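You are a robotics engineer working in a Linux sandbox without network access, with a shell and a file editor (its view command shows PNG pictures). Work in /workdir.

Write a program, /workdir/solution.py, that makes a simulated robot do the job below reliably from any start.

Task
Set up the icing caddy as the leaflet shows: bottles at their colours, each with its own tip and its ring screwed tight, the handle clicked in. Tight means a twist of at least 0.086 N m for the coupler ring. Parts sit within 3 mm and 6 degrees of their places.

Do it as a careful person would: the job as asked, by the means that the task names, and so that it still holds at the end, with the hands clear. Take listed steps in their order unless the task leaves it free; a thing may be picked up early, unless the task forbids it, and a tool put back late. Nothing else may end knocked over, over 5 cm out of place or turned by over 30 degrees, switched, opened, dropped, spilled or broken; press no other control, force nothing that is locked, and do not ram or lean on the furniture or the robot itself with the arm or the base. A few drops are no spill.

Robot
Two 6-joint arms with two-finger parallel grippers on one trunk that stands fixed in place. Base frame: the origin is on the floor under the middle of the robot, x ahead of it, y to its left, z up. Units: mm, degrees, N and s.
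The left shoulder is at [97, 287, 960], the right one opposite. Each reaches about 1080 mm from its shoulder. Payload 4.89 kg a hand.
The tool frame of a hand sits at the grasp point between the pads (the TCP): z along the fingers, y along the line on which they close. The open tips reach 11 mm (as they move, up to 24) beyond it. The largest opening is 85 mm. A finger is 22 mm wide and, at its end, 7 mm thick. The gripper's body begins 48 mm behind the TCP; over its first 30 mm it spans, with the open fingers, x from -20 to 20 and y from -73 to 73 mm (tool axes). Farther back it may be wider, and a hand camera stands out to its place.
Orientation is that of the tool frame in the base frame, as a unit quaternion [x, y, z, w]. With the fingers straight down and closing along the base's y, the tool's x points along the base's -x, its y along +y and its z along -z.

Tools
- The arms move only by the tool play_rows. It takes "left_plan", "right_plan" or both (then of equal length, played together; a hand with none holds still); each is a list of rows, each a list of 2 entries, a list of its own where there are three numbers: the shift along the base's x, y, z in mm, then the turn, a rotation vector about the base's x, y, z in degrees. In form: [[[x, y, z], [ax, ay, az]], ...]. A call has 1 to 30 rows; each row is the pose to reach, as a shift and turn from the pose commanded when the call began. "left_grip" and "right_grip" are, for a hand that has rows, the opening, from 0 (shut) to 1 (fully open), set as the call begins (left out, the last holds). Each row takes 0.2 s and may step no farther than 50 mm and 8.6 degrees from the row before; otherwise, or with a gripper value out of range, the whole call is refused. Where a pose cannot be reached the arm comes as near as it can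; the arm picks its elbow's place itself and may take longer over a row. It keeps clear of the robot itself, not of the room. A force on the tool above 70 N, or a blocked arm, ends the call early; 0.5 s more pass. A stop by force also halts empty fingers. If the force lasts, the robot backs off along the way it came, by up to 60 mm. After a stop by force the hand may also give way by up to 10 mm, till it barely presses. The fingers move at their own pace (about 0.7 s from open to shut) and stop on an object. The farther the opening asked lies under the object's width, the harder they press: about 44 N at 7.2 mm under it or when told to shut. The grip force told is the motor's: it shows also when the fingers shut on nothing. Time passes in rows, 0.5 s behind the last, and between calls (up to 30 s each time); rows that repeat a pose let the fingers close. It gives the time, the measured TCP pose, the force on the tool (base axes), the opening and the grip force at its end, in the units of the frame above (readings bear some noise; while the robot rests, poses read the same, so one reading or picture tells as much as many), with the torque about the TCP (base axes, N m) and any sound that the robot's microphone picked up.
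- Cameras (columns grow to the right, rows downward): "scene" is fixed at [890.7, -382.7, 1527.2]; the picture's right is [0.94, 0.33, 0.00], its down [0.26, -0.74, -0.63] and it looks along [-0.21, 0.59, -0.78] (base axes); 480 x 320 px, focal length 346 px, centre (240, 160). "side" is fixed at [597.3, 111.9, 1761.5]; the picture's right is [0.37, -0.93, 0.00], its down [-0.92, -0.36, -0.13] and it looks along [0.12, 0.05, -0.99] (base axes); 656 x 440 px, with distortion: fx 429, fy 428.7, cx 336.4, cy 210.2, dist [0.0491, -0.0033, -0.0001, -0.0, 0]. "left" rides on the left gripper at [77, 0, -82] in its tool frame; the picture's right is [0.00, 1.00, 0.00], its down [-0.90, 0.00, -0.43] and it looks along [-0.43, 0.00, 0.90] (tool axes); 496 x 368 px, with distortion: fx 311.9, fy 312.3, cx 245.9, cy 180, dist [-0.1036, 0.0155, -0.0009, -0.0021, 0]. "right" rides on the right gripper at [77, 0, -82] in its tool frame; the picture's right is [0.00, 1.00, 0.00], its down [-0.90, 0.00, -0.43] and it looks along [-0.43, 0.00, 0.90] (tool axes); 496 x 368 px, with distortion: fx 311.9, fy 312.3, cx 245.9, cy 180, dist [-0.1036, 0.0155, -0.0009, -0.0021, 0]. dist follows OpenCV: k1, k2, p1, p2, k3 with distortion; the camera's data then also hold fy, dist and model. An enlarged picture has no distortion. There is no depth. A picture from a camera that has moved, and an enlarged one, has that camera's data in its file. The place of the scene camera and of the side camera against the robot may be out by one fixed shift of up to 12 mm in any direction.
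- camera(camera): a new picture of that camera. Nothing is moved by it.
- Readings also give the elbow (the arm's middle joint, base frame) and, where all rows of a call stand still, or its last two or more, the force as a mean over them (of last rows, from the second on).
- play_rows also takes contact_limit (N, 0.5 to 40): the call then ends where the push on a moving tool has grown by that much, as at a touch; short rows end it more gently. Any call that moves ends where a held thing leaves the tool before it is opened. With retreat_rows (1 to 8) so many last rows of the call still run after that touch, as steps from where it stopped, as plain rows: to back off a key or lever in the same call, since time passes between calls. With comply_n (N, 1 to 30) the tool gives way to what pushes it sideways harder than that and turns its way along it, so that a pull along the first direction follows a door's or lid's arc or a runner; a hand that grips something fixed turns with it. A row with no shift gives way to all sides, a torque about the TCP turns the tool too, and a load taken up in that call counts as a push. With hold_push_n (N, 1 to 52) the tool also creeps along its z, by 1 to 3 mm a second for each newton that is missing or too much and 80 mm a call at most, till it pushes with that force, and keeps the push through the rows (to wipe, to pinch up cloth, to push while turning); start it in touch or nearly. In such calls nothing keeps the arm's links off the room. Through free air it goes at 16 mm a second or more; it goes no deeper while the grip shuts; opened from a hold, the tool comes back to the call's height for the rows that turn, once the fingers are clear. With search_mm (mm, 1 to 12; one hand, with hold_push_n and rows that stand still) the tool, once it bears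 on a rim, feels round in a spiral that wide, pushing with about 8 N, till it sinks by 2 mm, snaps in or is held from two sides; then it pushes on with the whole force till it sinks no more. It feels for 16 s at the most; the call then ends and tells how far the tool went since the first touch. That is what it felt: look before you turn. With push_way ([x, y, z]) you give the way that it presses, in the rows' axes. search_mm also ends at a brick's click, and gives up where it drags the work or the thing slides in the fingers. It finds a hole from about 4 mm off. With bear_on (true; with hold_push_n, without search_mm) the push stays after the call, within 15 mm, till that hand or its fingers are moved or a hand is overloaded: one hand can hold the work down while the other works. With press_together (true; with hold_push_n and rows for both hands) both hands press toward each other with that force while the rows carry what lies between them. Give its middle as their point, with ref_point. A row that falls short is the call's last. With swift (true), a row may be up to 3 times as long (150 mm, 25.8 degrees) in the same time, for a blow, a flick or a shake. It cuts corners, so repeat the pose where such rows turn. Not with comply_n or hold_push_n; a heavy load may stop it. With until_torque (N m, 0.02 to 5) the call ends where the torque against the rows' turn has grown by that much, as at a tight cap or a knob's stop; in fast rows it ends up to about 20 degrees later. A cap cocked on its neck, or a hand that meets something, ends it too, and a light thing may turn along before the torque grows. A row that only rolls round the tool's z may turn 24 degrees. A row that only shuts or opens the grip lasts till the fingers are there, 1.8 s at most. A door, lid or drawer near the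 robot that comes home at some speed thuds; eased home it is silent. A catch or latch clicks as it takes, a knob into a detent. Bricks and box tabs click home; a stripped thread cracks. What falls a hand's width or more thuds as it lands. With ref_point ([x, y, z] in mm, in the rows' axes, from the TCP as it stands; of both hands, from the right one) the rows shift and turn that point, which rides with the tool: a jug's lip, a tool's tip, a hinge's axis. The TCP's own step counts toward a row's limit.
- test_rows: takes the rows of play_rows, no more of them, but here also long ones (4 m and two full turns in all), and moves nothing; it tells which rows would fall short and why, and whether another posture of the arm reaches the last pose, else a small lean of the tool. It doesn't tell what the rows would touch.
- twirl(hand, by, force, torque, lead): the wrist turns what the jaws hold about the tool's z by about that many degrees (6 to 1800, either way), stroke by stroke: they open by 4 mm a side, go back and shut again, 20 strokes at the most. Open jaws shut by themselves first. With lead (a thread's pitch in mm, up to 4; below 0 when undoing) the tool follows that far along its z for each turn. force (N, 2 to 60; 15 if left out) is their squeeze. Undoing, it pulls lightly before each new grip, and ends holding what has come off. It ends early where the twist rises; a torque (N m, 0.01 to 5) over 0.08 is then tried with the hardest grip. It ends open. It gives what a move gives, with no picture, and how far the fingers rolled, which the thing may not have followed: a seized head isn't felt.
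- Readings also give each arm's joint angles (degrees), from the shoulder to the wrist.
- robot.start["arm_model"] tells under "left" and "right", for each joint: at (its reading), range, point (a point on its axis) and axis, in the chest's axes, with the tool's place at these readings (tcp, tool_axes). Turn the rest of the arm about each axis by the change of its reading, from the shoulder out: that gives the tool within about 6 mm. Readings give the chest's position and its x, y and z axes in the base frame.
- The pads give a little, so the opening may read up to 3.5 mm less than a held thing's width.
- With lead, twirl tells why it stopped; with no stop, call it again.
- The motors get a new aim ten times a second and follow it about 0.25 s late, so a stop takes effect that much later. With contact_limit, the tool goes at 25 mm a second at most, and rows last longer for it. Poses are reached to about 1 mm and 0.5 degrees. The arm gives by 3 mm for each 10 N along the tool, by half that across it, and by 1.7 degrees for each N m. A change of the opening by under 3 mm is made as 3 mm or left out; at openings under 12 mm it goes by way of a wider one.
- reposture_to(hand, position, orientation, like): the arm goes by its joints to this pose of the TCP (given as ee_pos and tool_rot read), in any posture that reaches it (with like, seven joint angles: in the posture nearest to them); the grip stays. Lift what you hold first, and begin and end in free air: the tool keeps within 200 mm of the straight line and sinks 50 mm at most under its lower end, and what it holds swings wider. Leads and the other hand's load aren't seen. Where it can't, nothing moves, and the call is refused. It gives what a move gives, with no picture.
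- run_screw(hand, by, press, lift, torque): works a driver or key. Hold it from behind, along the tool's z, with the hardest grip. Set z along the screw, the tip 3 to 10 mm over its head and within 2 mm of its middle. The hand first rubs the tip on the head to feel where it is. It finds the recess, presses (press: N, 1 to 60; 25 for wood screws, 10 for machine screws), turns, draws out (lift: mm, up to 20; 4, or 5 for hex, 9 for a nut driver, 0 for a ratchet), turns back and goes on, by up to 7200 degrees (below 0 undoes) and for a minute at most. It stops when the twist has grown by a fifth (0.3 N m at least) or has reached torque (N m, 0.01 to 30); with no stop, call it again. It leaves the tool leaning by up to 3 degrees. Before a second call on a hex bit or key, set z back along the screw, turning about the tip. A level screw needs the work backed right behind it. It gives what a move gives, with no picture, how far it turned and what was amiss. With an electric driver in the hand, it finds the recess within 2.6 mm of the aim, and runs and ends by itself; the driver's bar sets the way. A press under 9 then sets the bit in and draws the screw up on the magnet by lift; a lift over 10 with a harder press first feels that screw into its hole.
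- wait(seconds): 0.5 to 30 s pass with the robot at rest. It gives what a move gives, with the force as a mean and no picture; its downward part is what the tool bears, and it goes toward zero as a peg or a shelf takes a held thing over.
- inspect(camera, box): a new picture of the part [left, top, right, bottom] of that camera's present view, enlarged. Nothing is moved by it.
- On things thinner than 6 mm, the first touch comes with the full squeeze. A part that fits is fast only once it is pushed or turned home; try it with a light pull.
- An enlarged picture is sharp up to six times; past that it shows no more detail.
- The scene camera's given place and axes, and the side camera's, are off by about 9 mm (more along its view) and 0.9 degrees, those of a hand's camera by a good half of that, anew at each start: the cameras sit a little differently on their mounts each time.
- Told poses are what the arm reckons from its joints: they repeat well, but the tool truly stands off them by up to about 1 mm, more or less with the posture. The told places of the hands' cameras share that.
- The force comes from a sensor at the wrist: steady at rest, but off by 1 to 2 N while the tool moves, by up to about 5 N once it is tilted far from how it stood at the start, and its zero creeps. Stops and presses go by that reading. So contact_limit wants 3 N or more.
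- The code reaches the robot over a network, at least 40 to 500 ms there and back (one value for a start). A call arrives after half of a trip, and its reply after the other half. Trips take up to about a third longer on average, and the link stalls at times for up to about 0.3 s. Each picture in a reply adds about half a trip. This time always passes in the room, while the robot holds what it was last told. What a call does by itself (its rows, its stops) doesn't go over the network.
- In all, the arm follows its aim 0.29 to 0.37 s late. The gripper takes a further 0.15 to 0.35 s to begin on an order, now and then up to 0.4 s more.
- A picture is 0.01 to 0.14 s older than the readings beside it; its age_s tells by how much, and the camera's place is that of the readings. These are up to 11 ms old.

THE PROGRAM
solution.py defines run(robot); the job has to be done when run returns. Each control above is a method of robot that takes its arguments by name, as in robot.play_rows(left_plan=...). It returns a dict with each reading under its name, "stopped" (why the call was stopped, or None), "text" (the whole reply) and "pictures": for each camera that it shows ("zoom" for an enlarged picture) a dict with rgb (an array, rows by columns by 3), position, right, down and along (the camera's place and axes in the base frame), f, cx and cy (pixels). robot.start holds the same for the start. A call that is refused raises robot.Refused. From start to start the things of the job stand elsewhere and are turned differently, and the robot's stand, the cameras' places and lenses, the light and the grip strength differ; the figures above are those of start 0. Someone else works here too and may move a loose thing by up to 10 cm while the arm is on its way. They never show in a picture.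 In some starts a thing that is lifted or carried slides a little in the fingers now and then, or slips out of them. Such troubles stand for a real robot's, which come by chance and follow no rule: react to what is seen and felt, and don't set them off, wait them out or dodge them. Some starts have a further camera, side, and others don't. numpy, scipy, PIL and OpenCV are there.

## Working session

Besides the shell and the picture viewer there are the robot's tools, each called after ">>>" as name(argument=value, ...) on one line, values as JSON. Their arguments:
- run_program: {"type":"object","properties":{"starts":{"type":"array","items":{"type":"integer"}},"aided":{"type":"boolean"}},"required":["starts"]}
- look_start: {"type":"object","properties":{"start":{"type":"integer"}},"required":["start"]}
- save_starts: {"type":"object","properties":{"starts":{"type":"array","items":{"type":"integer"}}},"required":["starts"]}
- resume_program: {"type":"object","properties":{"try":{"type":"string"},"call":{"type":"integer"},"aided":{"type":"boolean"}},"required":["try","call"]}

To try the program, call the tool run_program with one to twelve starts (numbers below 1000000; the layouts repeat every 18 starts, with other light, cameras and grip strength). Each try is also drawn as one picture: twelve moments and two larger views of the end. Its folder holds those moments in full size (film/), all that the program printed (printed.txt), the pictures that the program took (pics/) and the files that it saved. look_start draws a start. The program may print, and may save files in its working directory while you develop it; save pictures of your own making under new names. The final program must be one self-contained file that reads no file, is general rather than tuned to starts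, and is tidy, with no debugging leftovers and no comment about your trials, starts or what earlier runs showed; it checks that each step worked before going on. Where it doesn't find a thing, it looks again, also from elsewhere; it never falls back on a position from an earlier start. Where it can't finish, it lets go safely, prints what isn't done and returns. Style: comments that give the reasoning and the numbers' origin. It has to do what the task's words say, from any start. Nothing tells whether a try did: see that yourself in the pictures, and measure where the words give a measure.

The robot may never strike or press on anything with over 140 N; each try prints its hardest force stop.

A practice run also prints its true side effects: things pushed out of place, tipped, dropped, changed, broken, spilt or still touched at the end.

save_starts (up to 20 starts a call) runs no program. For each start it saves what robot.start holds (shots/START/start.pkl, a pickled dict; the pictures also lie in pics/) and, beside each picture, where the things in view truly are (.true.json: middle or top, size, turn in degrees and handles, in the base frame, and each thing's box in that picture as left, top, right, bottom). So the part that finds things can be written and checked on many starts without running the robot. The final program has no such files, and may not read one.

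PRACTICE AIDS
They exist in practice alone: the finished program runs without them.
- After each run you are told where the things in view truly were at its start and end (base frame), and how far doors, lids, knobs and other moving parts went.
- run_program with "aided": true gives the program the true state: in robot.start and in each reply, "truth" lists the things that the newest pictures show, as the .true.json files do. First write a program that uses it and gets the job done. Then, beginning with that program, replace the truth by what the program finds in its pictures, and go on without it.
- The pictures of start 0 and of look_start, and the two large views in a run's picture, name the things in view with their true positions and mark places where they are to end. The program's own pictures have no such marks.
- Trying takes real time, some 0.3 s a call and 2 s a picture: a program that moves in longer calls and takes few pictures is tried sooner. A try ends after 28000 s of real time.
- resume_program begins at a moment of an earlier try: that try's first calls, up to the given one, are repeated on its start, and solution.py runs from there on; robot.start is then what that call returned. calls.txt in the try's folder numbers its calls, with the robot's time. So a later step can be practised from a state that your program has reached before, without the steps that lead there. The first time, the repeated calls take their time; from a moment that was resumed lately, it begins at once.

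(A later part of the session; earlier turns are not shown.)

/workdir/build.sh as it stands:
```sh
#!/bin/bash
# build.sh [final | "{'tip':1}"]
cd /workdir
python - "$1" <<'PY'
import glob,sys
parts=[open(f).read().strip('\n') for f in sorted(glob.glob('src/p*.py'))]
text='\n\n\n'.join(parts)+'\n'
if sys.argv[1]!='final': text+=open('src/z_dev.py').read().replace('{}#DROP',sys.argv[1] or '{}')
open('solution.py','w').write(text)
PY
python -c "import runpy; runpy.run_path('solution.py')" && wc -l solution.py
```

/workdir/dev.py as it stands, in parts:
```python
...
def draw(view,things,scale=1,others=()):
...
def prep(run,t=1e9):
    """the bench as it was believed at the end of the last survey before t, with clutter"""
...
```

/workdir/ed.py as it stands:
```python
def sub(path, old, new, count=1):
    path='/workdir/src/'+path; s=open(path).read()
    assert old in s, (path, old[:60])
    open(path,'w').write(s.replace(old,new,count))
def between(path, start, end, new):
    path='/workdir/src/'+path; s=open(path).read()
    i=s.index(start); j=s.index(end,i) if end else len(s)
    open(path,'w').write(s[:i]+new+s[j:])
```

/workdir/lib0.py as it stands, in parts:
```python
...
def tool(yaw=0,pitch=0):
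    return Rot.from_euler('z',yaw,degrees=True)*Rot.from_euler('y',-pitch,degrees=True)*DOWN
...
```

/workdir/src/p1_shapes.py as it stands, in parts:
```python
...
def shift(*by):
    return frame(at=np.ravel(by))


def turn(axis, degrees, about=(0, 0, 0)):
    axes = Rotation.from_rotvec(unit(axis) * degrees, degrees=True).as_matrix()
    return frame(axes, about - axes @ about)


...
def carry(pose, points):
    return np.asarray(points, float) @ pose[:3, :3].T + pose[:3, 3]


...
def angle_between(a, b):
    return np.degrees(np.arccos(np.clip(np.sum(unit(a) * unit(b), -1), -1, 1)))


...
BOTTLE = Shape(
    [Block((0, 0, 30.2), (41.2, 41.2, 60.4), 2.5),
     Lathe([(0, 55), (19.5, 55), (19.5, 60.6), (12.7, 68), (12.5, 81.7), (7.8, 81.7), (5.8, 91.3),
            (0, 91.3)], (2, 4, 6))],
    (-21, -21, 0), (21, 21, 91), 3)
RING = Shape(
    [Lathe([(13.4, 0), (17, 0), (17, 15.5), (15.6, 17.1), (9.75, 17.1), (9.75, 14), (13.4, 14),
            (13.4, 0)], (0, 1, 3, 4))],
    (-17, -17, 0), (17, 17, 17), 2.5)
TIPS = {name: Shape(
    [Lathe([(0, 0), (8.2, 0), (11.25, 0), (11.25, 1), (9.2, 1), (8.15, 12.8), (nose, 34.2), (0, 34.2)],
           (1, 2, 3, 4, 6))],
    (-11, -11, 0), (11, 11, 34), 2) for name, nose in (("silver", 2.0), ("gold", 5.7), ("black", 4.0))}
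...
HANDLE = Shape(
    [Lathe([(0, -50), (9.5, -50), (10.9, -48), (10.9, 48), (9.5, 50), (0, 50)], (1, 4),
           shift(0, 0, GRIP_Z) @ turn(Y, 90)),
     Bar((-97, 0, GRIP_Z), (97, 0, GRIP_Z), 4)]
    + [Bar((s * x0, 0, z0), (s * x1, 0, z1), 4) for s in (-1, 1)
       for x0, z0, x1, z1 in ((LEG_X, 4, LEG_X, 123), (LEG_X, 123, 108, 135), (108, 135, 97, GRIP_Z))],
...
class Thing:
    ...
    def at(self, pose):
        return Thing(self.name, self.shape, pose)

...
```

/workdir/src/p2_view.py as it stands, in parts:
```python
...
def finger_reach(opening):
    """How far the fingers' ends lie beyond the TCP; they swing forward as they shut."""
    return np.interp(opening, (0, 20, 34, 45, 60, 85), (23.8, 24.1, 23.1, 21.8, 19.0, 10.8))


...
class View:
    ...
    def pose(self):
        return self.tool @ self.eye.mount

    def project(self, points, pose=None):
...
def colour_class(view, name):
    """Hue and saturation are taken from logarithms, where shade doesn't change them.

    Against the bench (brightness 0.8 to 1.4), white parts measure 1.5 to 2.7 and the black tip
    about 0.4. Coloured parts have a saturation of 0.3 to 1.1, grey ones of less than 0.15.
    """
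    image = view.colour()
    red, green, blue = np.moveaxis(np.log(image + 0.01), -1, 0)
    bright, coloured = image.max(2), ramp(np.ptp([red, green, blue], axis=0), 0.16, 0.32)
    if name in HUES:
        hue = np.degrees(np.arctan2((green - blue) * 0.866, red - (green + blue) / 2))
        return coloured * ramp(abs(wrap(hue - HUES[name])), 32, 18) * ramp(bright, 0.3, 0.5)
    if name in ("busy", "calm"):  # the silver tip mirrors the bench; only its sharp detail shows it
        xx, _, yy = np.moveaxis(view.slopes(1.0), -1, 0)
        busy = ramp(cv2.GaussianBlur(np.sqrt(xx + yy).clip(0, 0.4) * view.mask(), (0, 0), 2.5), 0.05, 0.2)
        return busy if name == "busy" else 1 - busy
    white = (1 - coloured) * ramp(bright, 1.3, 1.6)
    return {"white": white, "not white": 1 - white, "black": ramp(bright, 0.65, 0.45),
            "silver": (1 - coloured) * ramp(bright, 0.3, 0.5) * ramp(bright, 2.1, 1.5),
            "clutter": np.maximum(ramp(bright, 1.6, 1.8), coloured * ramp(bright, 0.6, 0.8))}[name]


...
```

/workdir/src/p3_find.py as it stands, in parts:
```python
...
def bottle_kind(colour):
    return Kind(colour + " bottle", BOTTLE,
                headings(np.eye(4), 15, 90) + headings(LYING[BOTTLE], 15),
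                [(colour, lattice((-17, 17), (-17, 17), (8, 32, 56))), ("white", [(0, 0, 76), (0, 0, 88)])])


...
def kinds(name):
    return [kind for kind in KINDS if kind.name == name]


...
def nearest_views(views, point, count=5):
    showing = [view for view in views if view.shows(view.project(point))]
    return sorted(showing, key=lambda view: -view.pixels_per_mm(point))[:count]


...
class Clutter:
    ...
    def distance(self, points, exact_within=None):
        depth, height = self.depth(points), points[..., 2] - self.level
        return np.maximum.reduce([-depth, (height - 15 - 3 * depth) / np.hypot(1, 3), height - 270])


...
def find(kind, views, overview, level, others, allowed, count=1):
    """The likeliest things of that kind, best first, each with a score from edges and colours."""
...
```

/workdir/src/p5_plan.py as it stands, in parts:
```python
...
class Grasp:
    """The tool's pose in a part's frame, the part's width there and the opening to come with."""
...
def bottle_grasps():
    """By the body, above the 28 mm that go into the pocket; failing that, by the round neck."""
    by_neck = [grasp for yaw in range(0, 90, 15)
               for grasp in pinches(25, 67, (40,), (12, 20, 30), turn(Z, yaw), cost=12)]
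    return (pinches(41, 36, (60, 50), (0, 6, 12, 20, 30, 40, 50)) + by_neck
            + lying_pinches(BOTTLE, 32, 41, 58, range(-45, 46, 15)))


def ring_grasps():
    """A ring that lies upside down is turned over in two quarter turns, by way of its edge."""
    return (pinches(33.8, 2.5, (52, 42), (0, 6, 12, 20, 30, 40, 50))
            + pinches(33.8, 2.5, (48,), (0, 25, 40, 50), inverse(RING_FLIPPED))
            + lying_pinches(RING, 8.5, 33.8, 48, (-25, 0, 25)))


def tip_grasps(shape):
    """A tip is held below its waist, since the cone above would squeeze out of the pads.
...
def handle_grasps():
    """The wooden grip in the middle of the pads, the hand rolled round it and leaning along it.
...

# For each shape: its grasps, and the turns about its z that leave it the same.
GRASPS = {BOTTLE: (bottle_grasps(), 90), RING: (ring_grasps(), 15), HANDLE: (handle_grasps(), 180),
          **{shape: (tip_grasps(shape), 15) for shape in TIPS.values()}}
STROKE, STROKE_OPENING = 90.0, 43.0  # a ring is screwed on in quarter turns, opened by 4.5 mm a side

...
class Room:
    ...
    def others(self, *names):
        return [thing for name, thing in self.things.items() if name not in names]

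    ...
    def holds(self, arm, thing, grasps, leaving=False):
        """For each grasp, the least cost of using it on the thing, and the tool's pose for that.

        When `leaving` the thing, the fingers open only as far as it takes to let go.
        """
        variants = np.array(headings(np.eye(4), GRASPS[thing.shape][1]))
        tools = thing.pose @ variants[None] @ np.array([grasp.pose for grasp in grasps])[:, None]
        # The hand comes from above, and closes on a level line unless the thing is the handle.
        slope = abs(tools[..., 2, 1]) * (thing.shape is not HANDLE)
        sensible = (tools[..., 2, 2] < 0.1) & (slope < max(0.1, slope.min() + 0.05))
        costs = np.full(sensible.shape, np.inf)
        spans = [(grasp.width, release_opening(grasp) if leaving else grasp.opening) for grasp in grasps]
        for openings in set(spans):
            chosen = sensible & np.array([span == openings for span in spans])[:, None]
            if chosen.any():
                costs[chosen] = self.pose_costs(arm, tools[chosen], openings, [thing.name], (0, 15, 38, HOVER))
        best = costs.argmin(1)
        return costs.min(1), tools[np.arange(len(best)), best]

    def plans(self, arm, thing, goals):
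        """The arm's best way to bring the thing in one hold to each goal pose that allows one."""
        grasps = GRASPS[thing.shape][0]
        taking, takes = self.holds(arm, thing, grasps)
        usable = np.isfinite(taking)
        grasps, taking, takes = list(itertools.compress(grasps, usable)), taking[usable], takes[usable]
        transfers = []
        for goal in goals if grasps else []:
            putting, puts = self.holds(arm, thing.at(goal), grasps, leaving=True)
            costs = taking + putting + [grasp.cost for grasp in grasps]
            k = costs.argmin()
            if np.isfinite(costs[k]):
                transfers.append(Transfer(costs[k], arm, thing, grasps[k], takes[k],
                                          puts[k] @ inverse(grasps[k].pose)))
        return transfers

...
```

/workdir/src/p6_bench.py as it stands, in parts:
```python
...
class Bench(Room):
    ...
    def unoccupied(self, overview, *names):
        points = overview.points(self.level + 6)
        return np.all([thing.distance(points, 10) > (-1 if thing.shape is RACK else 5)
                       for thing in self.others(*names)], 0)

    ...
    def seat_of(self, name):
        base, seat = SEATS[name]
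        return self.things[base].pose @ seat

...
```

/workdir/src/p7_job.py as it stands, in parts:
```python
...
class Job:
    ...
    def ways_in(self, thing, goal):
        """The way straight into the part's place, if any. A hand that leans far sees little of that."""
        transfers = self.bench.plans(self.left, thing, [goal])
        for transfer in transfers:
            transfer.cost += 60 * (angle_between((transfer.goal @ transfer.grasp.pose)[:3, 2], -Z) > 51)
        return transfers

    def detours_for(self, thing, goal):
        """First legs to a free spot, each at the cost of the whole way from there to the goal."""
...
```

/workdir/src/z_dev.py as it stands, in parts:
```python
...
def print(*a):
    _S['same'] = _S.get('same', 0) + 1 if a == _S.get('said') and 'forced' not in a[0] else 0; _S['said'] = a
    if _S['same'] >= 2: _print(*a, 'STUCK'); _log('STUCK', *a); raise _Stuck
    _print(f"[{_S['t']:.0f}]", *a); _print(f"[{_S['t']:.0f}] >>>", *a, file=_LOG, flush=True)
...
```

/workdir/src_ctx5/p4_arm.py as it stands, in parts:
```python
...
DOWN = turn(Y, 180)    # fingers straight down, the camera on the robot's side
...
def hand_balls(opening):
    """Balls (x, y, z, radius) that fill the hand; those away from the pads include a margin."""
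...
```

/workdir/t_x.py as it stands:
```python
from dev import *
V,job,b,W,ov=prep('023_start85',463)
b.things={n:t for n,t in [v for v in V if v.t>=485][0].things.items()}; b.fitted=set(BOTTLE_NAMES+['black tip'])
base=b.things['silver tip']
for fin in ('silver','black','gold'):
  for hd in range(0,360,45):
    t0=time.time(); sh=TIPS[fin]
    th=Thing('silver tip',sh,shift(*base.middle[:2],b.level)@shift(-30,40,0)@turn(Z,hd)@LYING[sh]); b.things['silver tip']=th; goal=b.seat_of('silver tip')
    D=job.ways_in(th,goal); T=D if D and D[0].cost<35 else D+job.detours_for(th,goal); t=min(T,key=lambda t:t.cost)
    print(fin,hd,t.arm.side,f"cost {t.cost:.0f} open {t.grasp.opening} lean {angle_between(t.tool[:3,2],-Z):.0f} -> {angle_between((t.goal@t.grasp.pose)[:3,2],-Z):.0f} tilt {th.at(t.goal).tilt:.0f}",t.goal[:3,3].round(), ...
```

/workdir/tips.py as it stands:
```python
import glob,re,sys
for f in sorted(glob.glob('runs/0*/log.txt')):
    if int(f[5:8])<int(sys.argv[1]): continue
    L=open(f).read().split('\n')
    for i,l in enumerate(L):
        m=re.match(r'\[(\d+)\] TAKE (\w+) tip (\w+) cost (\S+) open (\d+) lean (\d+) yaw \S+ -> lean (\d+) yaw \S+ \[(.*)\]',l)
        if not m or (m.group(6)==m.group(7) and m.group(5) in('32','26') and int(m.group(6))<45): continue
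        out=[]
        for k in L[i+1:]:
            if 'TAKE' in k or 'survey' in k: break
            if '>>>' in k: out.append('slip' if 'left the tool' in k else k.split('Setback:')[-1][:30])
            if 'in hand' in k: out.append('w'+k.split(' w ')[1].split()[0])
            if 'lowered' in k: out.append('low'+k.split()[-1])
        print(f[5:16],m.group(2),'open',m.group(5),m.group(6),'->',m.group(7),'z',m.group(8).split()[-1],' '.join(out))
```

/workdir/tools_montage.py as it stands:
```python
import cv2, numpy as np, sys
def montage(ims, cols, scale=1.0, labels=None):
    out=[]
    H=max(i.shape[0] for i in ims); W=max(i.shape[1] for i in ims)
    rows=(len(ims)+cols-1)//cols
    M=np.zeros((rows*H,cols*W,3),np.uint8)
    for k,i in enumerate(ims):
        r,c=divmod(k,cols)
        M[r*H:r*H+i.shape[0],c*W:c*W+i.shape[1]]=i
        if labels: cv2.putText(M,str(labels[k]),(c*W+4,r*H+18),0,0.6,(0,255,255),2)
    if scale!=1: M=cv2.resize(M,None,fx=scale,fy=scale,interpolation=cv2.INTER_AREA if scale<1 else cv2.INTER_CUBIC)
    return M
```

```bash
cd /workdir && sed -i 's/shift(\*base.middle\[:2\],b.level)@shift(-30,40,0)/shift(740,105,b.level)/; s/range(0,360,45)/range(0,360,60)/' t_x.py && python t_x.py
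```

```text
silver 0 left cost 217 open 30 lean 0 -> 0 tilt 105 [658. 100. 751.] 5s
silver 60 left cost 218 open 30 lean 0 -> 0 tilt 105 [662. 124. 751.] 6s
silver 120 left cost 27 open 28 lean 24 -> 61 tilt 20 [670.  84. 744.] 17s
silver 180 left cost 26 open 28 lean 24 -> 61 tilt 20 [674.  94. 744.] 15s
silver 240 left cost 26 open 28 lean 24 -> 61 tilt 20 [678. 118. 744.] 18s
silver 300 left cost 32 open 28 lean 24 -> 61 tilt 20 [670.  84. 744.] 13s
black 0 left cost 28 open 30 lean 0 -> 0 tilt 102 [674. 117. 751.] 7s
black 60 left cost 28 open 30 lean 0 -> 0 tilt 102 [678. 141. 751.] 8s
black 120 left cost 27 open 28 lean 24 -> 58 tilt 20 [670.  84. 744.] 22s
black 180 left cost 12 open 32 lean 52 -> 50 tilt 0 [837. 265. 834.] 0s
black 240 left cost 11 open 32 lean 52 -> 50 tilt 0 [837. 265. 834.] 0s
black 300 left cost 28 open 30 lean 12 -> 12 tilt 102 [674. 105. 751.] 15s
gold 0 left cost 27 open 30 lean 0 -> 0 tilt 99 [674. 117. 751.] 7s
gold 60 left cost 27 open 30 lean 12 -> 12 tilt 99 [690. 136. 751.] 8s
gold 120 left cost 26 open 28 lean 24 -> 56 tilt 20 [674.  94. 744.] 24s
gold 180 left cost 11 open 32 lean 49 -> 50 tilt 0 [837. 265. 834.] 0s
gold 240 left cost 11 open 32 lean 49 -> 50 tilt 0 [837. 265. 834.] 0s
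gold 300 left cost 28 open 30 lean 12 -> 12 tilt 99 [674. 105. 751.] 17s
```

```bash
cd /workdir && python - <<'EOF'
from ed import *
between('p7_job.py','            onward = self.ways_in(thing.at(transfer.goal), goal)','        return transfers\n\n    def bring','''            onward = self.ways_in(thing.at(transfer.goal), goal)
            # With no way in yet, its top should face the robot, where the hand can lean over it.
            transfer.cost += onward[0].cost if onward else 200 + angle_between(transfer.goal[:3, 2], -X) / 5
            transfer.cost += (10 + 5 * (transfer.arm is self.right)
                              + np.linalg.norm(transfer.goal[:3, 3] - thing.middle) / 100)
''')
EOF
sed -i "s/for fin in ('silver','black','gold')/for fin in ('silver',)/; s/range(0,360,60)/(0,30,60,90,330)/; s/t.goal\[:3,3\].round()/t.goal[:3,3].round(),round(heading(t.goal[:3,2]))/" t_x.py && python t_x.py && ./build.sh "{'tip':0.7,'ring':0.3,'bottle':0.15}"
```

```text
silver 0 left cost 222 open 30 lean 0 -> 0 tilt 105 [690. 100. 751.] 180 6s
silver 30 left cost 222 open 30 lean 12 -> 12 tilt 105 [690.  84. 751.] 180 6s
silver 60 left cost 221 open 30 lean 12 -> 12 tilt 105 [694. 124. 751.] 180 8s
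silver 90 left cost 34 open 28 lean 24 -> 61 tilt 20 [674.  94. 744.] 90 11s
silver 330 left cost 35 open 28 lean 24 -> 61 tilt 20 [670.  80. 744.] 45 11s
2025 solution.py
```

>>> run_program(starts=[103,77,78,79,80,81], aided=true)

```text
start 103: the program ran to its end; ended at 2033 s after 706 calls; force stops 0; side effects: ib tip0 on the floor; picture: runs/024_start103/film.png
truly, at the start (base frame, mm): pink icing bottle middle [881.0, 376.0, 785.0], turned -118.0 degrees; silver icing tip middle [744.0, -32.0, 747.0], turned 102.0 degrees; green icing bottle middle [744.0, 343.0, 785.0], turned 118.0 degrees; gold icing tip middle [913.0, -75.0, 757.0], turned -100.0 degrees; blue icing bottle middle [922.0, 216.0, 785.0], turned -23.0 degrees; black icing tip middle [770.0, 39.0, 767.0], turned 66.0 degrees; coupler ring middle [705.0, 192.0, 748.0], turned 178.0 degrees; coupler ring middle [691.0, 18.0, 748.0], turned 64.0 degrees; coupler ring middle [673.0, -65.0, 748.0], turned 3.0 degrees; caddy handle middle [842.0, 478.0, 819.0], turned 5.0 degrees; glass storage jar middle [419.0, 661.0, 1030.0], turned 9.0 degrees; golden syrup bottle middle [278.0, 633.0, 1031.0], turned -1.0 degrees; nozzle stand middle [797.0, -26.0, 751.0], turned -85.0 degrees; tape spool middle [808.0, -372.0, 825.0], turned 155.0 degrees
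truly, at the end (base frame, mm): pink icing bottle middle [837.0, 266.0, 797.0], turned -180.0 degrees; silver icing tip middle [163.0, 245.0, 7.0], turned -18.0 degrees; green icing bottle middle [836.0, 200.0, 797.0], turned 0.0 degrees; gold icing tip middle [886.0, 197.0, 758.0], turned -49.0 degrees; blue icing bottle middle [836.0, 134.0, 797.0], turned 0.0 degrees; black icing tip middle [837.0, 134.0, 851.0], turned 62.0 degrees; coupler ring middle [705.0, 192.0, 748.0], turned 178.0 degrees; coupler ring middle [691.0, 18.0, 748.0], turned 64.0 degrees; coupler ring middle [673.0, -65.0, 748.0], turned 3.0 degrees; caddy handle middle [842.0, 478.0, 819.0], turned 5.0 degrees; nozzle stand middle [797.0, -26.0, 751.0], turned -85.0 degrees; icing caddy middle [836.0, 200.0, 760.0], turned -90.0 degrees; leaflet middle [1069.0, 164.0, 873.0], turned -89.0 degrees; tape spool middle [808.0, -372.0, 825.0], turned 155.0 degrees; empty core middle [808.0, -372.0, 824.0], turned 108.0 degrees
[327] Setback: forced drop.
[821] Setback: forced drop.
[1205] Setback: no hand can get at the gold tip.
[1600] Setback: no hand can get at the gold tip.
Setback: no hand can get at the gold tip. STUCK

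start 77: the program ran to its end; ended at 1785 s after 755 calls; force stops 0; side effects: none; picture: runs/024_start77/film.png
truly, at the start (base frame, mm): pink icing bottle middle [807.0, 484.0, 785.0], turned 42.0 degrees; silver icing tip middle [749.0, 48.0, 757.0], turned -153.0 degrees; green icing bottle middle [684.0, 376.0, 785.0], turned 145.0 degrees; gold icing tip middle [790.0, -43.0, 757.0], turned 152.0 degrees; blue icing bottle middle [894.0, 499.0, 785.0], turned -106.0 degrees; black icing tip middle [783.0, 103.0, 757.0], turned -53.0 degrees; coupler ring middle [741.0, 193.0, 748.0], turned 96.0 degrees; coupler ring middle [661.0, 166.0, 748.0], turned -53.0 degrees; coupler ring middle [736.0, -13.0, 748.0], turned 96.0 degrees; caddy handle middle [834.0, 584.0, 819.0], turned 5.0 degrees; glass storage jar middle [419.0, 761.0, 1030.0], turned 9.0 degrees; tape spool middle [808.0, -272.0, 825.0], turned 155.0 degrees; empty core middle [808.0, -272.0, 824.0], turned 108.0 degrees; wide tape dispenser middle [776.0, -289.0, 797.0], turned -90.0 degrees
truly, at the end (base frame, mm): pink icing bottle middle [835.0, 366.0, 797.0], turned 1.0 degrees; silver icing tip middle [836.0, 366.0, 851.0], turned 35.0 degrees; green icing bottle middle [835.0, 300.0, 797.0], turned -89.0 degrees; gold icing tip middle [835.0, 299.0, 851.0], turned -103.0 degrees; blue icing bottle middle [836.0, 233.0, 797.0], turned -180.0 degrees; black icing tip middle [836.0, 233.0, 851.0], turned -69.0 degrees; coupler ring middle [835.0, 300.0, 830.0], turned 75.0 degrees; coupler ring middle [836.0, 233.0, 830.0], turned -17.0 degrees; coupler ring middle [835.0, 366.0, 830.0], turned 164.0 degrees; caddy handle middle [836.0, 300.0, 836.0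], turned -90.0 degrees; glass storage jar middle [419.0, 761.0, 1030.0], turned 9.0 degrees
[197] Setback: the left arm was stopped: stopped in row 3 (left hand): the held thing left the tool; the commanded pose is now the measured one.
[461] Setback: forced drop.
[595] Setback: forced drop.
[1785] The caddy is set up.

start 78: the program ran to its end; ended at 2013 s after 802 calls; force stops 0; side effects: none; picture: runs/024_start78/film.png
truly, at the start (base frame, mm): pink icing bottle middle [708.0, 430.0, 785.0], turned 87.0 degrees; silver icing tip middle [856.0, 25.0, 767.0], turned -90.0 degrees; green icing bottle middle [743.0, 333.0, 785.0], turned -173.0 degrees; gold icing tip middle [800.0, -60.0, 757.0], turned 78.0 degrees; blue icing bottle middle [785.0, 439.0, 785.0], turned -25.0 degrees; black icing tip middle [759.0, 173.0, 757.0], turned 85.0 degrees; coupler ring middle [701.0, 177.0, 748.0], turned -42.0 degrees; coupler ring middle [712.0, 41.0, 748.0], turned -125.0 degrees; coupler ring middle [742.0, -55.0, 748.0], turned 136.0 degrees; caddy handle middle [799.0, 532.0, 819.0], turned -2.0 degrees; glass storage jar middle [419.0, 711.0, 1030.0], turned 9.0 degrees; golden syrup bottle middle [278.0, 683.0, 1031.0], turned -1.0 degrees; nozzle stand middle [856.0, 25.0, 751.0], turned -90.0 degrees
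truly, at the end (base frame, mm): pink icing bottle middle [836.0, 316.0, 797.0], turned 90.0 degrees; silver icing tip middle [836.0, 316.0, 851.0], turned -136.0 degrees; green icing bottle middle [836.0, 249.0, 797.0], turned 91.0 degrees; gold icing tip middle [835.0, 249.0, 851.0], turned 107.0 degrees; blue icing bottle middle [836.0, 183.0, 797.0], turned 0.0 degrees; black icing tip middle [837.0, 183.0, 851.0], turned -142.0 degrees; coupler ring middle [836.0, 249.0, 830.0], turned -13.0 degrees; coupler ring middle [836.0, 316.0, 830.0], turned -88.0 degrees; coupler ring middle [836.0, 183.0, 830.0], turned 141.0 degrees; caddy handle middle [836.0, 250.0, 836.0], turned -90.0 degrees; golden syrup bottle middle [278.0, 683.0, 1031.0], turned -1.0 degrees
[164] Setback: forced drop.
[527] Setback: the blue bottle isn't in sight.
[909] Setback: forced drop.
[2013] The caddy is set up.

start 79: the program ran to its end; ended at 1807 s after 766 calls; force stops 0; side effects: none; picture: runs/024_start79/film.png
truly, at the start (base frame, mm): pink icing bottle middle [877.0, 382.0, 785.0], turned -85.0 degrees; silver icing tip middle [957.0, -34.0, 767.0], turned -121.0 degrees; green icing bottle middle [736.0, 383.0, 785.0], turned 140.0 degrees; gold icing tip middle [773.0, -109.0, 757.0], turned -5.0 degrees; blue icing bottle middle [991.0, 266.0, 785.0], turned -141.0 degrees; black icing tip middle [866.0, -2.0, 757.0], turned 20.0 degrees; coupler ring middle [744.0, 124.0, 748.0], turned 50.0 degrees; coupler ring middle [753.0, 59.0, 748.0], turned -69.0 degrees; coupler ring middle [718.0, -43.0, 748.0], turned -30.0 degrees; caddy handle middle [849.0, 479.0, 819.0], turned -2.0 degrees; glass storage jar middle [469.0, 661.0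, 1030.0], turned 9.0 degrees; golden syrup bottle middle [328.0, 633.0, 1031.0], turned -1.0 degrees; second golden syrup bottle flip lid middle [328.0, 632.0, 1119.0], turned to -0.0 degrees (shut 0.0, open 150.0); pink tape roll middle [756.0, -666.0, 752.0], turned -90.0 degrees; tape spool middle [858.0, -528.0, 825.0], turned 156.0 degrees; empty core middle [858.0, -528.0, 824.0], turned 108.0 degrees
truly, at the end (base frame, mm): pink icing bottle middle [886.0, 265.0, 797.0], turned -180.0 degrees; silver icing tip middle [886.0, 265.0, 851.0], turned -92.0 degrees; green icing bottle middle [886.0, 200.0, 797.0], turned 90.0 degrees; gold icing tip middle [885.0, 200.0, 851.0], turned 59.0 degrees; blue icing bottle middle [886.0, 134.0, 797.0], turned -180.0 degrees; black icing tip middle [886.0, 134.0, 851.0], turned 18.0 degrees; coupler ring middle [886.0, 200.0, 830.0], turned 104.0 degrees; coupler ring middle [886.0, 265.0, 830.0], turned 38.0 degrees; coupler ring middle [886.0, 134.0, 830.0], turned 159.0 degrees; caddy handle middle [886.0, 200.0, 836.0], turned -90.0 degrees; glass storage jar middle [469.0, 661.0, 1030.0], turned 9.0 degrees; second golden syrup bottle flip lid middle [328.0, 632.0, 1119.0], turned to -0.0 degrees (shut 0.0, open 150.0); golden syrup bottle middle [328.0, 633.0, 1031.0], turned -1.0 degrees
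truly, parts that move: second golden syrup bottle flip lid turns from 0 (shut) to 150 (open) degrees: -0 at the start, -0 to -0 on the way, -0 at the end
[198] Setback: forced drop.
[506] Setback: forced drop.
[830] Setback: forced drop.
[1157] Setback: forced drop.
[1807] The caddy is set up.

start 80: the program ran to its end; ended at 1993 s after 848 calls; force stops 0; side effects: none; picture: runs/024_start80/film.png
truly, at the start (base frame, mm): pink icing bottle middle [777.0, 380.0, 785.0], turned -67.0 degrees; silver icing tip middle [912.0, 55.0, 757.0], turned 97.0 degrees; green icing bottle middle [732.0, 160.0, 785.0], turned 104.0 degrees; gold icing tip middle [831.0, -134.0, 757.0], turned 42.0 degrees; blue icing bottle middle [923.0, 372.0, 785.0], turned 17.0 degrees; black icing tip middle [800.0, 23.0, 757.0], turned 3.0 degrees; coupler ring middle [657.0, 179.0, 748.0], turned 43.0 degrees; coupler ring middle [668.0, -29.0, 748.0], turned 118.0 degrees; coupler ring middle [726.0, -108.0, 748.0], turned -174.0 degrees; caddy handle middle [912.0, 486.0, 819.0], turned 2.0 degrees; glass storage jar middle [419.0, 661.0, 1030.0], turned 9.0 degrees; lid middle [419.0, 661.0, 1115.0], turned 9.0 degrees; golden syrup bottle middle [278.0, 633.0, 1031.0], turned -1.0 degrees; nozzle stand middle [856.0, -25.0, 751.0], turned -90.0 degrees; tape spool middle [808.0, -372.0, 825.0], turned 155.0 degrees; empty core middle [808.0, -372.0, 824.0], turned 108.0 degrees
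truly, at the end (base frame, mm): pink icing bottle middle [835.0, 266.0, 797.0], turned -89.0 degrees; silver icing tip middle [835.0, 266.0, 851.0], turned 97.0 degrees; green icing bottle middle [835.0, 200.0, 797.0], turned 1.0 degrees; gold icing tip middle [835.0, 199.0, 851.0], turned -70.0 degrees; blue icing bottle middle [835.0, 134.0, 797.0], turned 1.0 degrees; black icing tip middle [835.0, 134.0, 851.0], turned -134.0 degrees; coupler ring middle [835.0, 200.0, 830.0], turned 97.0 degrees; coupler ring middle [835.0, 266.0, 830.0], turned 97.0 degrees; coupler ring middle [835.0, 134.0, 830.0], turned -177.0 degrees; caddy handle middle [835.0, 200.0, 836.0], turned -90.0 degrees; lid middle [419.0, 661.0, 1115.0], turned 9.0 degrees; glass storage jar middle [419.0, 661.0, 1030.0], turned 9.0 degrees; second golden syrup bottle flip lid middle [278.0, 632.0, 1119.0], turned to -0.0 degrees (shut 0.0, open 150.0); golden syrup bottle middle [278.0, 633.0, 1031.0], turned -1.0 degrees
truly, parts that move: second golden syrup bottle flip lid turns from 0 (shut) to 150 (open) degrees: -0 at the start, -0 to -0 on the way, -0 at the end
[232] Setback: forced drop.
[460] Setback: forced drop.
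[697] Setback: the left arm was stopped: stopped in row 12 (left hand): the held thing left the tool; the commanded pose is now the measured one.
[975] Setback: forced drop.
[1113] Setback: the left arm was stopped: stopped in row 21 (left hand): the held thing left the tool; the commanded pose is now the measured one.
[1658] Setback: the fingers didn't close on the green ring.
[1993] The caddy is set up.

start 81: the program ran to its end; ended at 820 s after 289 calls; force stops 0; side effects: none; picture: runs/024_start81/film.png
truly, at the start (base frame, mm): pink icing bottle middle [730.0, 385.0, 785.0], turned -78.0 degrees; silver icing tip middle [729.0, 119.0, 757.0], turned 16.0 degrees; green icing bottle middle [676.0, 283.0, 785.0], turned 66.0 degrees; gold icing tip middle [908.0, -99.0, 767.0], turned -23.0 degrees; blue icing bottle middle [869.0, 398.0, 785.0], turned -105.0 degrees; black icing tip middle [901.0, 23.0, 767.0], turned -83.0 degrees; coupler ring middle [690.0, -2.0, 748.0], turned 9.0 degrees; coupler ring middle [832.0, -73.0, 748.0], turned -76.0 degrees; coupler ring middle [720.0, -92.0, 748.0], turned 10.0 degrees; caddy handle middle [798.0, 471.0, 819.0], turned -1.0 degrees; handle rest middle [798.0, 471.0, 757.0], turned -91.0 degrees; glass storage jar middle [419.0, 661.0, 1030.0], turned 9.0 degrees; icing caddy middle [836.0, 200.0, 760.0], turned -90.0 degrees; golden syrup bottle middle [278.0, 633.0, 1031.0], turned -1.0 degrees; tape spool middle [808.0, -372.0, 825.0], turned 155.0 degrees; empty core middle [808.0, -372.0, 824.0], turned 108.0 degrees
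truly, at the end (base frame, mm): pink icing bottle middle [837.0, 266.0, 797.0], turned 180.0 degrees; silver icing tip middle [729.0, 119.0, 757.0], turned 16.0 degrees; green icing bottle middle [765.0, 314.0, 761.0], turned -109.0 degrees; gold icing tip middle [908.0, -99.0, 767.0], turned -23.0 degrees; blue icing bottle middle [837.0, 134.0, 797.0], turned -180.0 degrees; black icing tip middle [901.0, 23.0, 767.0], turned -83.0 degrees; coupler ring middle [690.0, -2.0, 748.0], turned 9.0 degrees; coupler ring middle [832.0, -73.0, 748.0], turned -76.0 degrees; coupler ring middle [720.0, -92.0, 748.0], turned 10.0 degrees; caddy handle middle [798.0, 471.0, 819.0], turned -1.0 degrees; icing caddy middle [837.0, 200.0, 760.0], turned -90.0 degrees; nozzle stand middle [907.0, -27.0, 751.0], turned -83.0 degrees; leaflet middle [1084.0, 99.0, 873.0], turned -93.0 degrees; handle rest middle [798.0, 471.0, 757.0], turned -91.0 degrees
[158] Setback: the left arm was stopped: stopped in row 8 (left hand): the held thing left the tool; the commanded pose is now the measured one.
[410] Setback: forced drop.
[543] Setback: no hand can get at the green bottle.
[679] Setback: no hand can get at the green bottle.
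Setback: no hand can get at the green bottle. STUCK
```

```bash
cd /workdir; python tips.py 24 | sort -k2,2 -k4,4 -s; for s in 103 78 81; do echo == $s; grep -E "FORCED|ADOPT|LOST|UNFIT|tumble|>>>|TAKE|left the tool" runs/024_start$s/log.txt | grep -v "forced drop\|>>> .*left the tool" | cut -c1-150 | awk '/tumble/{n++; if(n>5 && $0 !~ /score 0\.[3-9]/) next} {print}' | head -24; done
```

```text
024_start78 black open 30 0 -> 0 z 750.7 w22.0 low-0.1
024_start78 black open 32 52 -> 50 z 833.6 w15.8 low0.2
024_start80 black open 32 52 -> 50 z 833.9 w16.1 low0.8
024_start80 gold open 28 16 -> 64 z 743.6 slip
024_start80 gold open 30 0 -> 0 z 751. w21.6 low-0.1
024_start77 gold open 32 59 -> 40 z 833.6 w15.6 low1.1
024_start79 gold open 32 59 -> 40 z 834.1 w16.1 low-0.1
024_start80 gold open 32 59 -> 40 z 833.7  forced drop.
024_start80 gold open 32 49 -> 50 z 833.6 w16.1 low0.4
024_start77 gold open 48 20 -> 24 z 751. w34.4 low2.2
024_start79 gold open 48 12 -> 12 z 751.8 w34.4 low0.6
024_start10 silver open 28 24 -> 61 z 742.6 w17.3 low-0.0
024_start77 silver open 28 24 -> 61 z 743.6 w17.6 low-0.6
== 103
[141] TAKE blue bottle left cost 1.5 open 60 lean 6 yaw -22 -> lean 6 yaw -0 [835.2 133.6 750.7]
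[182] TAKE pink bottle left cost 1.7 open 60 lean 6 yaw 62 -> lean 6 yaw -0 [835.7 265.3 750.6]
[224] TAKE green bottle left cost 2.0 open 60 lean 0 yaw 29 -> lean 0 yaw -90 [835.3 199.2 750.6]
[266] TAKE black tip left cost 7.3 open 32 lean 20 yaw -15 -> lean 20 yaw -15 [835.4 133.6 832.4]
[306] TAKE gold tip left cost 6.0 open 32 lean 20 yaw -30 -> lean 20 yaw -29 [835.9 199.7 833. ]
[324] FORCED DROP gold tip [886.4  -2.8 927.3]
[516]   tumble gold tip seed [894. 196. 771.] -> [886.  196.3 756.4] tilt 172 score 0.56 #59 TRUE [886.0, 197.0, 758.0] 171
[516] TAKE silver tip left cost 27.0 open 28 lean 24 yaw 9 -> lean 61 yaw -95 [678.   98.2 742.6]
[762]   tumble gold tip seed [782. 456. 859.] -> [763.2 460.3 870. ] tilt 144 score 0.19 #84 TRUE [886.0, 197.0, 758.0] 171
[787]   tumble gold tip seed [894. 196. 771.] -> [885.8 196.2 756.7] tilt 172 score 0.57 #86 TRUE [886.0, 197.0, 758.0] 171
[787] TAKE silver tip left cost 5.3 open 32 lean 12 yaw -15 -> lean 12 yaw -15 [835.8 265.9 832.9]
[817] FORCED DROP silver tip [728.7 157.7 866.2]
[1038]   tumble gold tip seed [894. 196. 771.] -> [885.8 196.2 756.5] tilt 171 score 0.53 #118 TRUE [886.0, 197.0, 758.0] 171
[1061]   tumble silver tip seed [762. 520. 763.] -> [779.9 531.9 763.9] tilt 66 score 0.09 #120 TRUE [163.0, 245.0, 7.0] 105
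[1205] LOST silver tip [([163.0, 245.0, 7.0], 105)]
[1205] >>> Setback: no hand can get at the gold tip.
[1430]   tumble gold tip seed [894. 196. 771.] -> [885.8 196.2 756.6] tilt 171 score 0.52 #165 TRUE [886.0, 197.0, 758.0] 171
[1600] LOST silver tip [([163.0, 245.0, 7.0], 105)]
[1600] >>> Setback: no hand can get at the gold tip.
[1847]   tumble gold tip seed [894. 196. 771.] -> [885.5 196.5 756.8] tilt 171 score 0.56 #214 TRUE [886.0, 197.0, 758.0] 171
[2033] LOST silver tip [([163.0, 245.0, 7.0], 105)]
== 78
[138] TAKE blue bottle left cost 1.7 open 60 lean 6 yaw -25 -> lean 6 yaw 0 [835.8 183.  751.5]
[161] FORCED DROP blue bottle [792.7 409.5 868.4]
[240]   tumble blue bottle seed [754. 432. 772.] -> [742.1 453.8 761.4] tilt 90 score 0.19 #17 TRUE [743.0, 455.0, 761.0] 90
[283]   tumble blue bottle seed [730. 608. 788.] -> [728.  584.8 781.9] tilt 172 score 0.02 #19 TRUE [743.0, 455.0, 761.0] 90
[330]   tumble blue bottle seed [790. 180. 772.] -> [810.6 181.9 761.9] tilt 88 score 0.10 #21 TRUE [743.0, 455.0, 761.0] 90
[440] LOST blue bottle [([743.0, 455.0, 761.0], 90)]
[440] TAKE pink bottle left cost 1.6 open 60 lean 6 yaw 0 -> lean 6 yaw -0 [835.8 314.8 751.2]
[485] TAKE green bottle left cost 1.9 open 60 lean 0 yaw 6 -> lean 0 yaw -90 [836.5 249.4 752.1]
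[527] >>> Setback: the blue bottle isn't in sight.
[661] TAKE blue bottle left cost 24.8 open 58 lean 30 yaw -76 -> lean 30 yaw 45 [718.2 360.2 760.1]
[836] TAKE blue bottle left cost 5.8 open 60 lean 50 yaw 45 -> lean 40 yaw -90 [836.  182.9 751.3]
[885] TAKE black tip left cost 5.4 open 32 lean 12 yaw -0 -> lean 12 yaw -13 [836.4 183.1 833.5]
[906] FORCED DROP black tip [798.3 179.3 906. ]
[1037] TAKE silver tip left cost 9.5 open 32 lean 12 yaw 45 -> lean 12 yaw 1 [836.5 314.7 833.2]
[1078] TAKE gold tip left cost 5.5 open 32 lean 12 yaw 0 -> lean 12 yaw 30 [836.4 250.  833.8]
[1116] TAKE black tip left cost 30.0 open 30 lean 0 yaw -102 -> lean 0 yaw 90 [702.  300.6 750.7]
[1296] TAKE black tip left cost 10.3 open 32 lean 52 yaw -89 -> lean 50 yaw 2 [836.5 182.4 833.6]
[1341] TAKE blue ring left cost 5.5 open 52 lean 6 yaw -30 -> lean 6 yaw -18 [836.3 183.1 826.6]
[1543] TAKE pink ring left cost 5.4 open 52 lean 6 yaw -15 -> lean 6 yaw 29 [836.7 315.  826.6]
[1737] TAKE green ring left cost 5.8 open 52 lean 6 yaw -15 -> lean 6 yaw 30 [835.9 249.6 826.3]
[1946] TAKE handle left cost 5.0 open 50 lean 28 yaw 5 -> lean 28 yaw -84 [836.2 249.1 759.4]
[2013] >>> The caddy is set up.
== 81
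[139] TAKE blue bottle left cost 2.1 open 60 lean 12 yaw 75 -> lean 12 yaw 0 [835.7 133.6 750.6]
[158]     l [867.3 392.2 863.2] F [ 0.5 -0.4  0.1] Tz 0.01 w 36.0 g 0.0 | stopped in row 8 (left hand): the held thing left the tool; the commanded po
[299] TAKE blue bottle left cost 2.1 open 60 lean 12 yaw 75 -> lean 12 yaw 0 [835.6 133.6 751.1]
[342] TAKE pink bottle left cost 2.2 open 60 lean 6 yaw 102 -> lean 6 yaw 0 [835.9 265.8 750.5]
[385] TAKE green bottle left cost 2.0 open 60 lean 0 yaw -25 -> lean 0 yaw -90 [836.1 199.6 750.4]
[407] FORCED DROP green bottle [721.5 258.4 889.4]
[543] >>> Setback: no hand can get at the green bottle.
[679] >>> Setback: no hand can get at the green bottle.
```

```bash
cd /workdir && grep -E "^\[543\]" runs/024_start81/log.txt | tail -3 | cut -c1-420; python - <<'EOF'
from dev import *
ims=[]
for run,t,name in (('024_start81',530,'green bottle'),('024_start103',1200,'gold tip'),('024_start78',300,'blue bottle')):
    V,job,b,W,ov=prep(run,t)
    p={'green bottle':(765,314,761),'gold tip':(886,197,758),'blue bottle':(743,455,761)}[name]
    v=nearest_views(W,np.array(p,float))[0]; im=draw(v,[x for x in b.others() if x.name!='leaflet'],2); u=(v.project(np.array(p,float))*2).astype(int).clip(200,[792,536])
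    ims.append(im[u[1]-200:u[1]+200,u[0]-200:u[0]+200])
ims.append(cv2.resize(cv2.imread(glob.glob('runs/024_start78/d017.jpg')[0]),(400,400)))
cv2.imwrite('v/a.png',montage(ims,4))
EOF
```

```text
[543] survey 3 level 738.6 wall 566 mount [-0.1 -0.3 -3.5] cpu 133
[543]       caddy [836. 200. 759.]; leaflet [1079.   99.  863.]; rest [798. 471. 756.]; rack [907. -28. 750.]; green bottle [765. 313. 759.] tilt 90; handle [798. 470. 818.]; pink ring [689.  -3. 747.]; green ring [720. -92. 747.]; blue ring [832. -73. 747.]; black tip [901.  23. 766.]; gold tip [908. -99. 766.]; silver tip [728. 119. 756.]
[543] >>> Setback: no hand can get at the green bottle.
```

View /workdir/v/a.png

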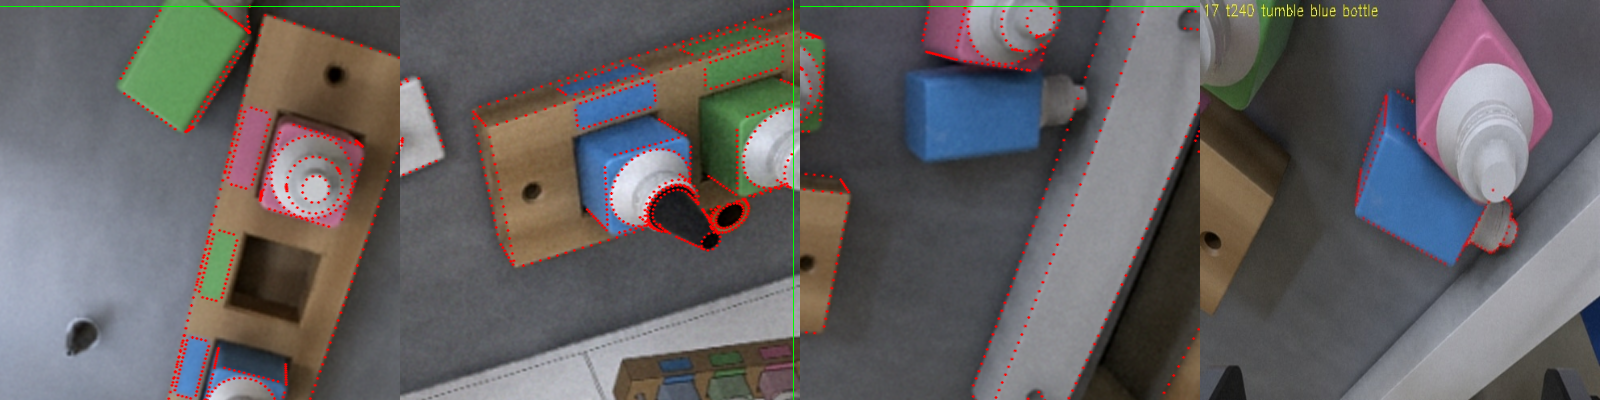

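```bash
cd /workdir && python - <<'EOF'
from ed import *
between('p5_plan.py','# For each shape: its grasps','STROKE, STROKE_OPENING','''def loose_pinches(shape, *places):
    """For a part that fell against something: (z, width) places on its axis, taken from any side
    and with any part of the pads' ends, as long as the fingers clear the rest of it."""
    grasps = [Grasp(shift(0, 0, z) @ turn(Y, lean) @ DOWN @ shift(aside, 0, depth - finger_reach(width)),
                    width, width + 10, 40 + abs(aside) - depth / 2)
              for z, width in places for lean in range(0, 360, 18) for aside in (-7, 0, 7) for depth in (3, 8)]
    return [grasp for grasp in grasps for balls in [hand_balls(grasp.width)]
            if np.all(shape.distance(carry(grasp.pose, balls[:, :3])) > balls[:, 3] - 1.5)]


# For each shape: its usual grasps, those of last resort, and the turn about its z that leaves it the same.
GRASPS = {BOTTLE: (bottle_grasps(), loose_pinches(BOTTLE, (6, 41), (30, 41), (54, 41), (76, 25)), 90),
          RING: (ring_grasps(), loose_pinches(RING, (3, 33.8), (12, 33.8)), 15),
          HANDLE: (handle_grasps(), [], 180),
          **{shape: (tip_grasps(shape), loose_pinches(shape, (0.5, 22), (8, 17.5)), 15) for shape in TIPS.values()}}
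''')
sub('p5_plan.py','GRASPS[thing.shape][1]))','GRASPS[thing.shape][2]))')
sub('p5_plan.py','''        grasps = GRASPS[thing.shape][0]
        taking, takes = self.holds(arm, thing, grasps)
        usable = np.isfinite(taking)
''','''        for grasps in filter(None, GRASPS[thing.shape][:2]):
            taking, takes = self.holds(arm, thing, grasps)
            usable = np.isfinite(taking)
            if usable.any():
                break
''')
sub('p3_find.py','("white", [(0, 0, 76), (0, 0, 88)])','("colourless", [(0, 0, 76), (0, 0, 88)])')
sub('p2_view.py','''    return {"white": white, "not white": 1 - white,''','''    return {"white": white, "not white": 1 - white, "colourless": 1 - coloured,''')
EOF
cat > t_x.py <<'EOF'
from dev import *
print({k:(len(v[0]),len(v[1])) for k,v in zip('brh123',GRASPS.values())})
for run,t,name in (('024_start81',680,'green bottle'),('024_start103',1250,'gold tip')):
    V,job,b,W,ov=prep(run,t); b.things=dict(V[-1].things) if name=='green bottle' else b.things
    if name not in b.things: b.things=[v for v in V if name in v.things and v.things[name].tilt>160][-1].things
    th=b.things[name]; goal=b.seat_of(name); t0=time.time()
    T=job.ways_in(th,goal)+job.detours_for(th,goal)
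    if not T: print(name,'none',th.middle,th.tilt); continue
    t=min(T,key=lambda t:t.cost)
    print(name,th.middle,t.arm.side,f"cost {t.cost:.0f} w {t.grasp.width} lean {angle_between(t.tool[:3,2],-Z):.0f} -> {angle_between((t.goal@t.grasp.pose)[:3,2],-Z):.0f} tilt {th.at(t.goal).tilt:.0f}",t.goal[:3,3].round(),f'{time.time()-t0:.0f}s',flush=True)
V,job,b,W,ov=prep('024_start78',235); b.things={n:t for n,t in b.things.items() if n!='blue bottle'}
print([(round(s,2),t.middle,t.tilt) for s,t in find(kinds('blue bottle')[0],W,ov,b.level,b.others(),b.unoccupied(ov))])
EOF
python t_x.py; cat t_wide.py
```

```text
{'b': (76, 396), 'r': (39, 240), 'h': (77, 0), '1': (124, 176), '2': (124, 176), '3': (124, 176)}
green bottle [765.06 313.43 759.24] left cost 59 w 41 lean 36 -> 36 tilt 90 [690. 236. 759.] 3s
gold tip none [885.79 196.19 756.49] 171.45493871992122
[(np.float64(0.5), array([742.07, 453.63, 760.11]), np.float64(89.99999999999999)), (np.float64(0.3), array([749.22, 424.03, 760.11]), np.float64(89.99999999999999)), (np.float64(0.09), array([750.12, 431.75, 785.01]), np.float64(0.0))]
# runs the survey's finders on the first 9 wide views of aided runs, with perfect close looks replaced by truth proximity
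from dev import *
import collections
R=collections.defaultdict(list)
for run in sys.argv[1:]:
    V,job=loadrun(run); b=job.bench; W=V[:9]; T=W[0].truth
    TT={}
    for v in W:
        for x in v.truth or []: TT[x['name']+str(np.round(np.array(x['centre'])/10))]=x
    def err(t):
        key={'handle':'caddy handle','caddy':'icing caddy','rest':'handle rest','rack':'nozzle stand'}.get(t.name) or ('ring' if 'ring' in t.name else t.name.replace(' ',' icing '))
        return min([np.linalg.norm((x['centre']-t.middle)[:2]) for x in TT.values() if key in x['name']],default=-1)
    level=b.level; b.things={}
    ov=Overview(W,*SEARCH_AREA); cad=b.find_caddy(ov); b.things['caddy']=cad; R['caddy'].append((match(cad,W),0,err(cad)))
    for n in list(FURNISHINGS[1:])+BOTTLE_NAMES+RING_NAMES:
        f=find(kinds(n)[0],W,ov,level,b.others(),b.unoccupied(ov)); b.things[n]=f[0][1]
        wrong=[s for s,t in f[1:] if err(t)>12 or n=='leaflet']
        R[n.split()[-1]].append((f[0][0],max(wrong,default=0),err(f[0][1])))
    b.find_handle(W); R['handle'].append((match(b.things['handle'],W,b.others('handle')),0,err(b.things['handle'])))
    b.ground=np.vstack([carry(t.pose,t.shape.bounds)[:,:2] for t in b.others('leaflet')]); b.wall=b.things['rest'].middle[1]+95
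    b.clutter=Clutter(ov.without(b.others()),level)
    for n in TIP_NAMES:
        o=b.others(); w=ov.without(o)
        allowed=(b.unoccupied(w)&(b.beyond_ground(w)<200)&(b.clutter.inside<-12)&(w.cells[...,1]<b.wall))
        f=apart(find(kinds(n)[0],W,w,level,o,allowed,4)); E=[err(t) for s,t in f]; k=int(np.argmin(E))
        R[n].append((f[k][0],k,E[k])); b.things[n]=f[k][1]
for k,v in R.items():
    v=np.array(v); print(k,'score',v[:,0].min().round(2),np.median(v[:,0]).round(2),'wrong/rank max',v[:,1].max().round(2),'err max',v[:,2].max().round(1))
```

```bash
cd /workdir && cat > t_x.py <<'EOF'
from dev import *
name='gold tip'
V,job,b,W,ov=prep('024_start103',1250)
b.things=[v for v in V if name in v.things and v.things[name].tilt>160][-1].things
th=b.things[name]; print(th.pose[:3,2],list(b.things))
for k in (0,1):
    G=GRASPS[th.shape][k]; c,t=b.holds(job.left,th,G); ok=np.isfinite(c)
    print(k,ok.sum(),[(round(x),G[i].width,round(angle_between(t[i][:3,2],-Z))) for i,x in enumerate(c) if ok[i]][:12])
EOF
python t_x.py
```

```text
[-0.16  0.01 -0.99] ['caddy', 'leaflet', 'rest', 'rack', 'blue bottle', 'pink bottle', 'green bottle', 'black tip', 'handle', 'pink ring', 'green ring', 'blue ring', 'gold tip', 'silver tip']
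0 0 []
1 8 [(7, 22, 9), (11, 22, 9), (5, 22, 9), (5, 22, 9), (8, 22, 9), (9, 22, 9), (9, 22, 9), (13, 22, 9)]
```

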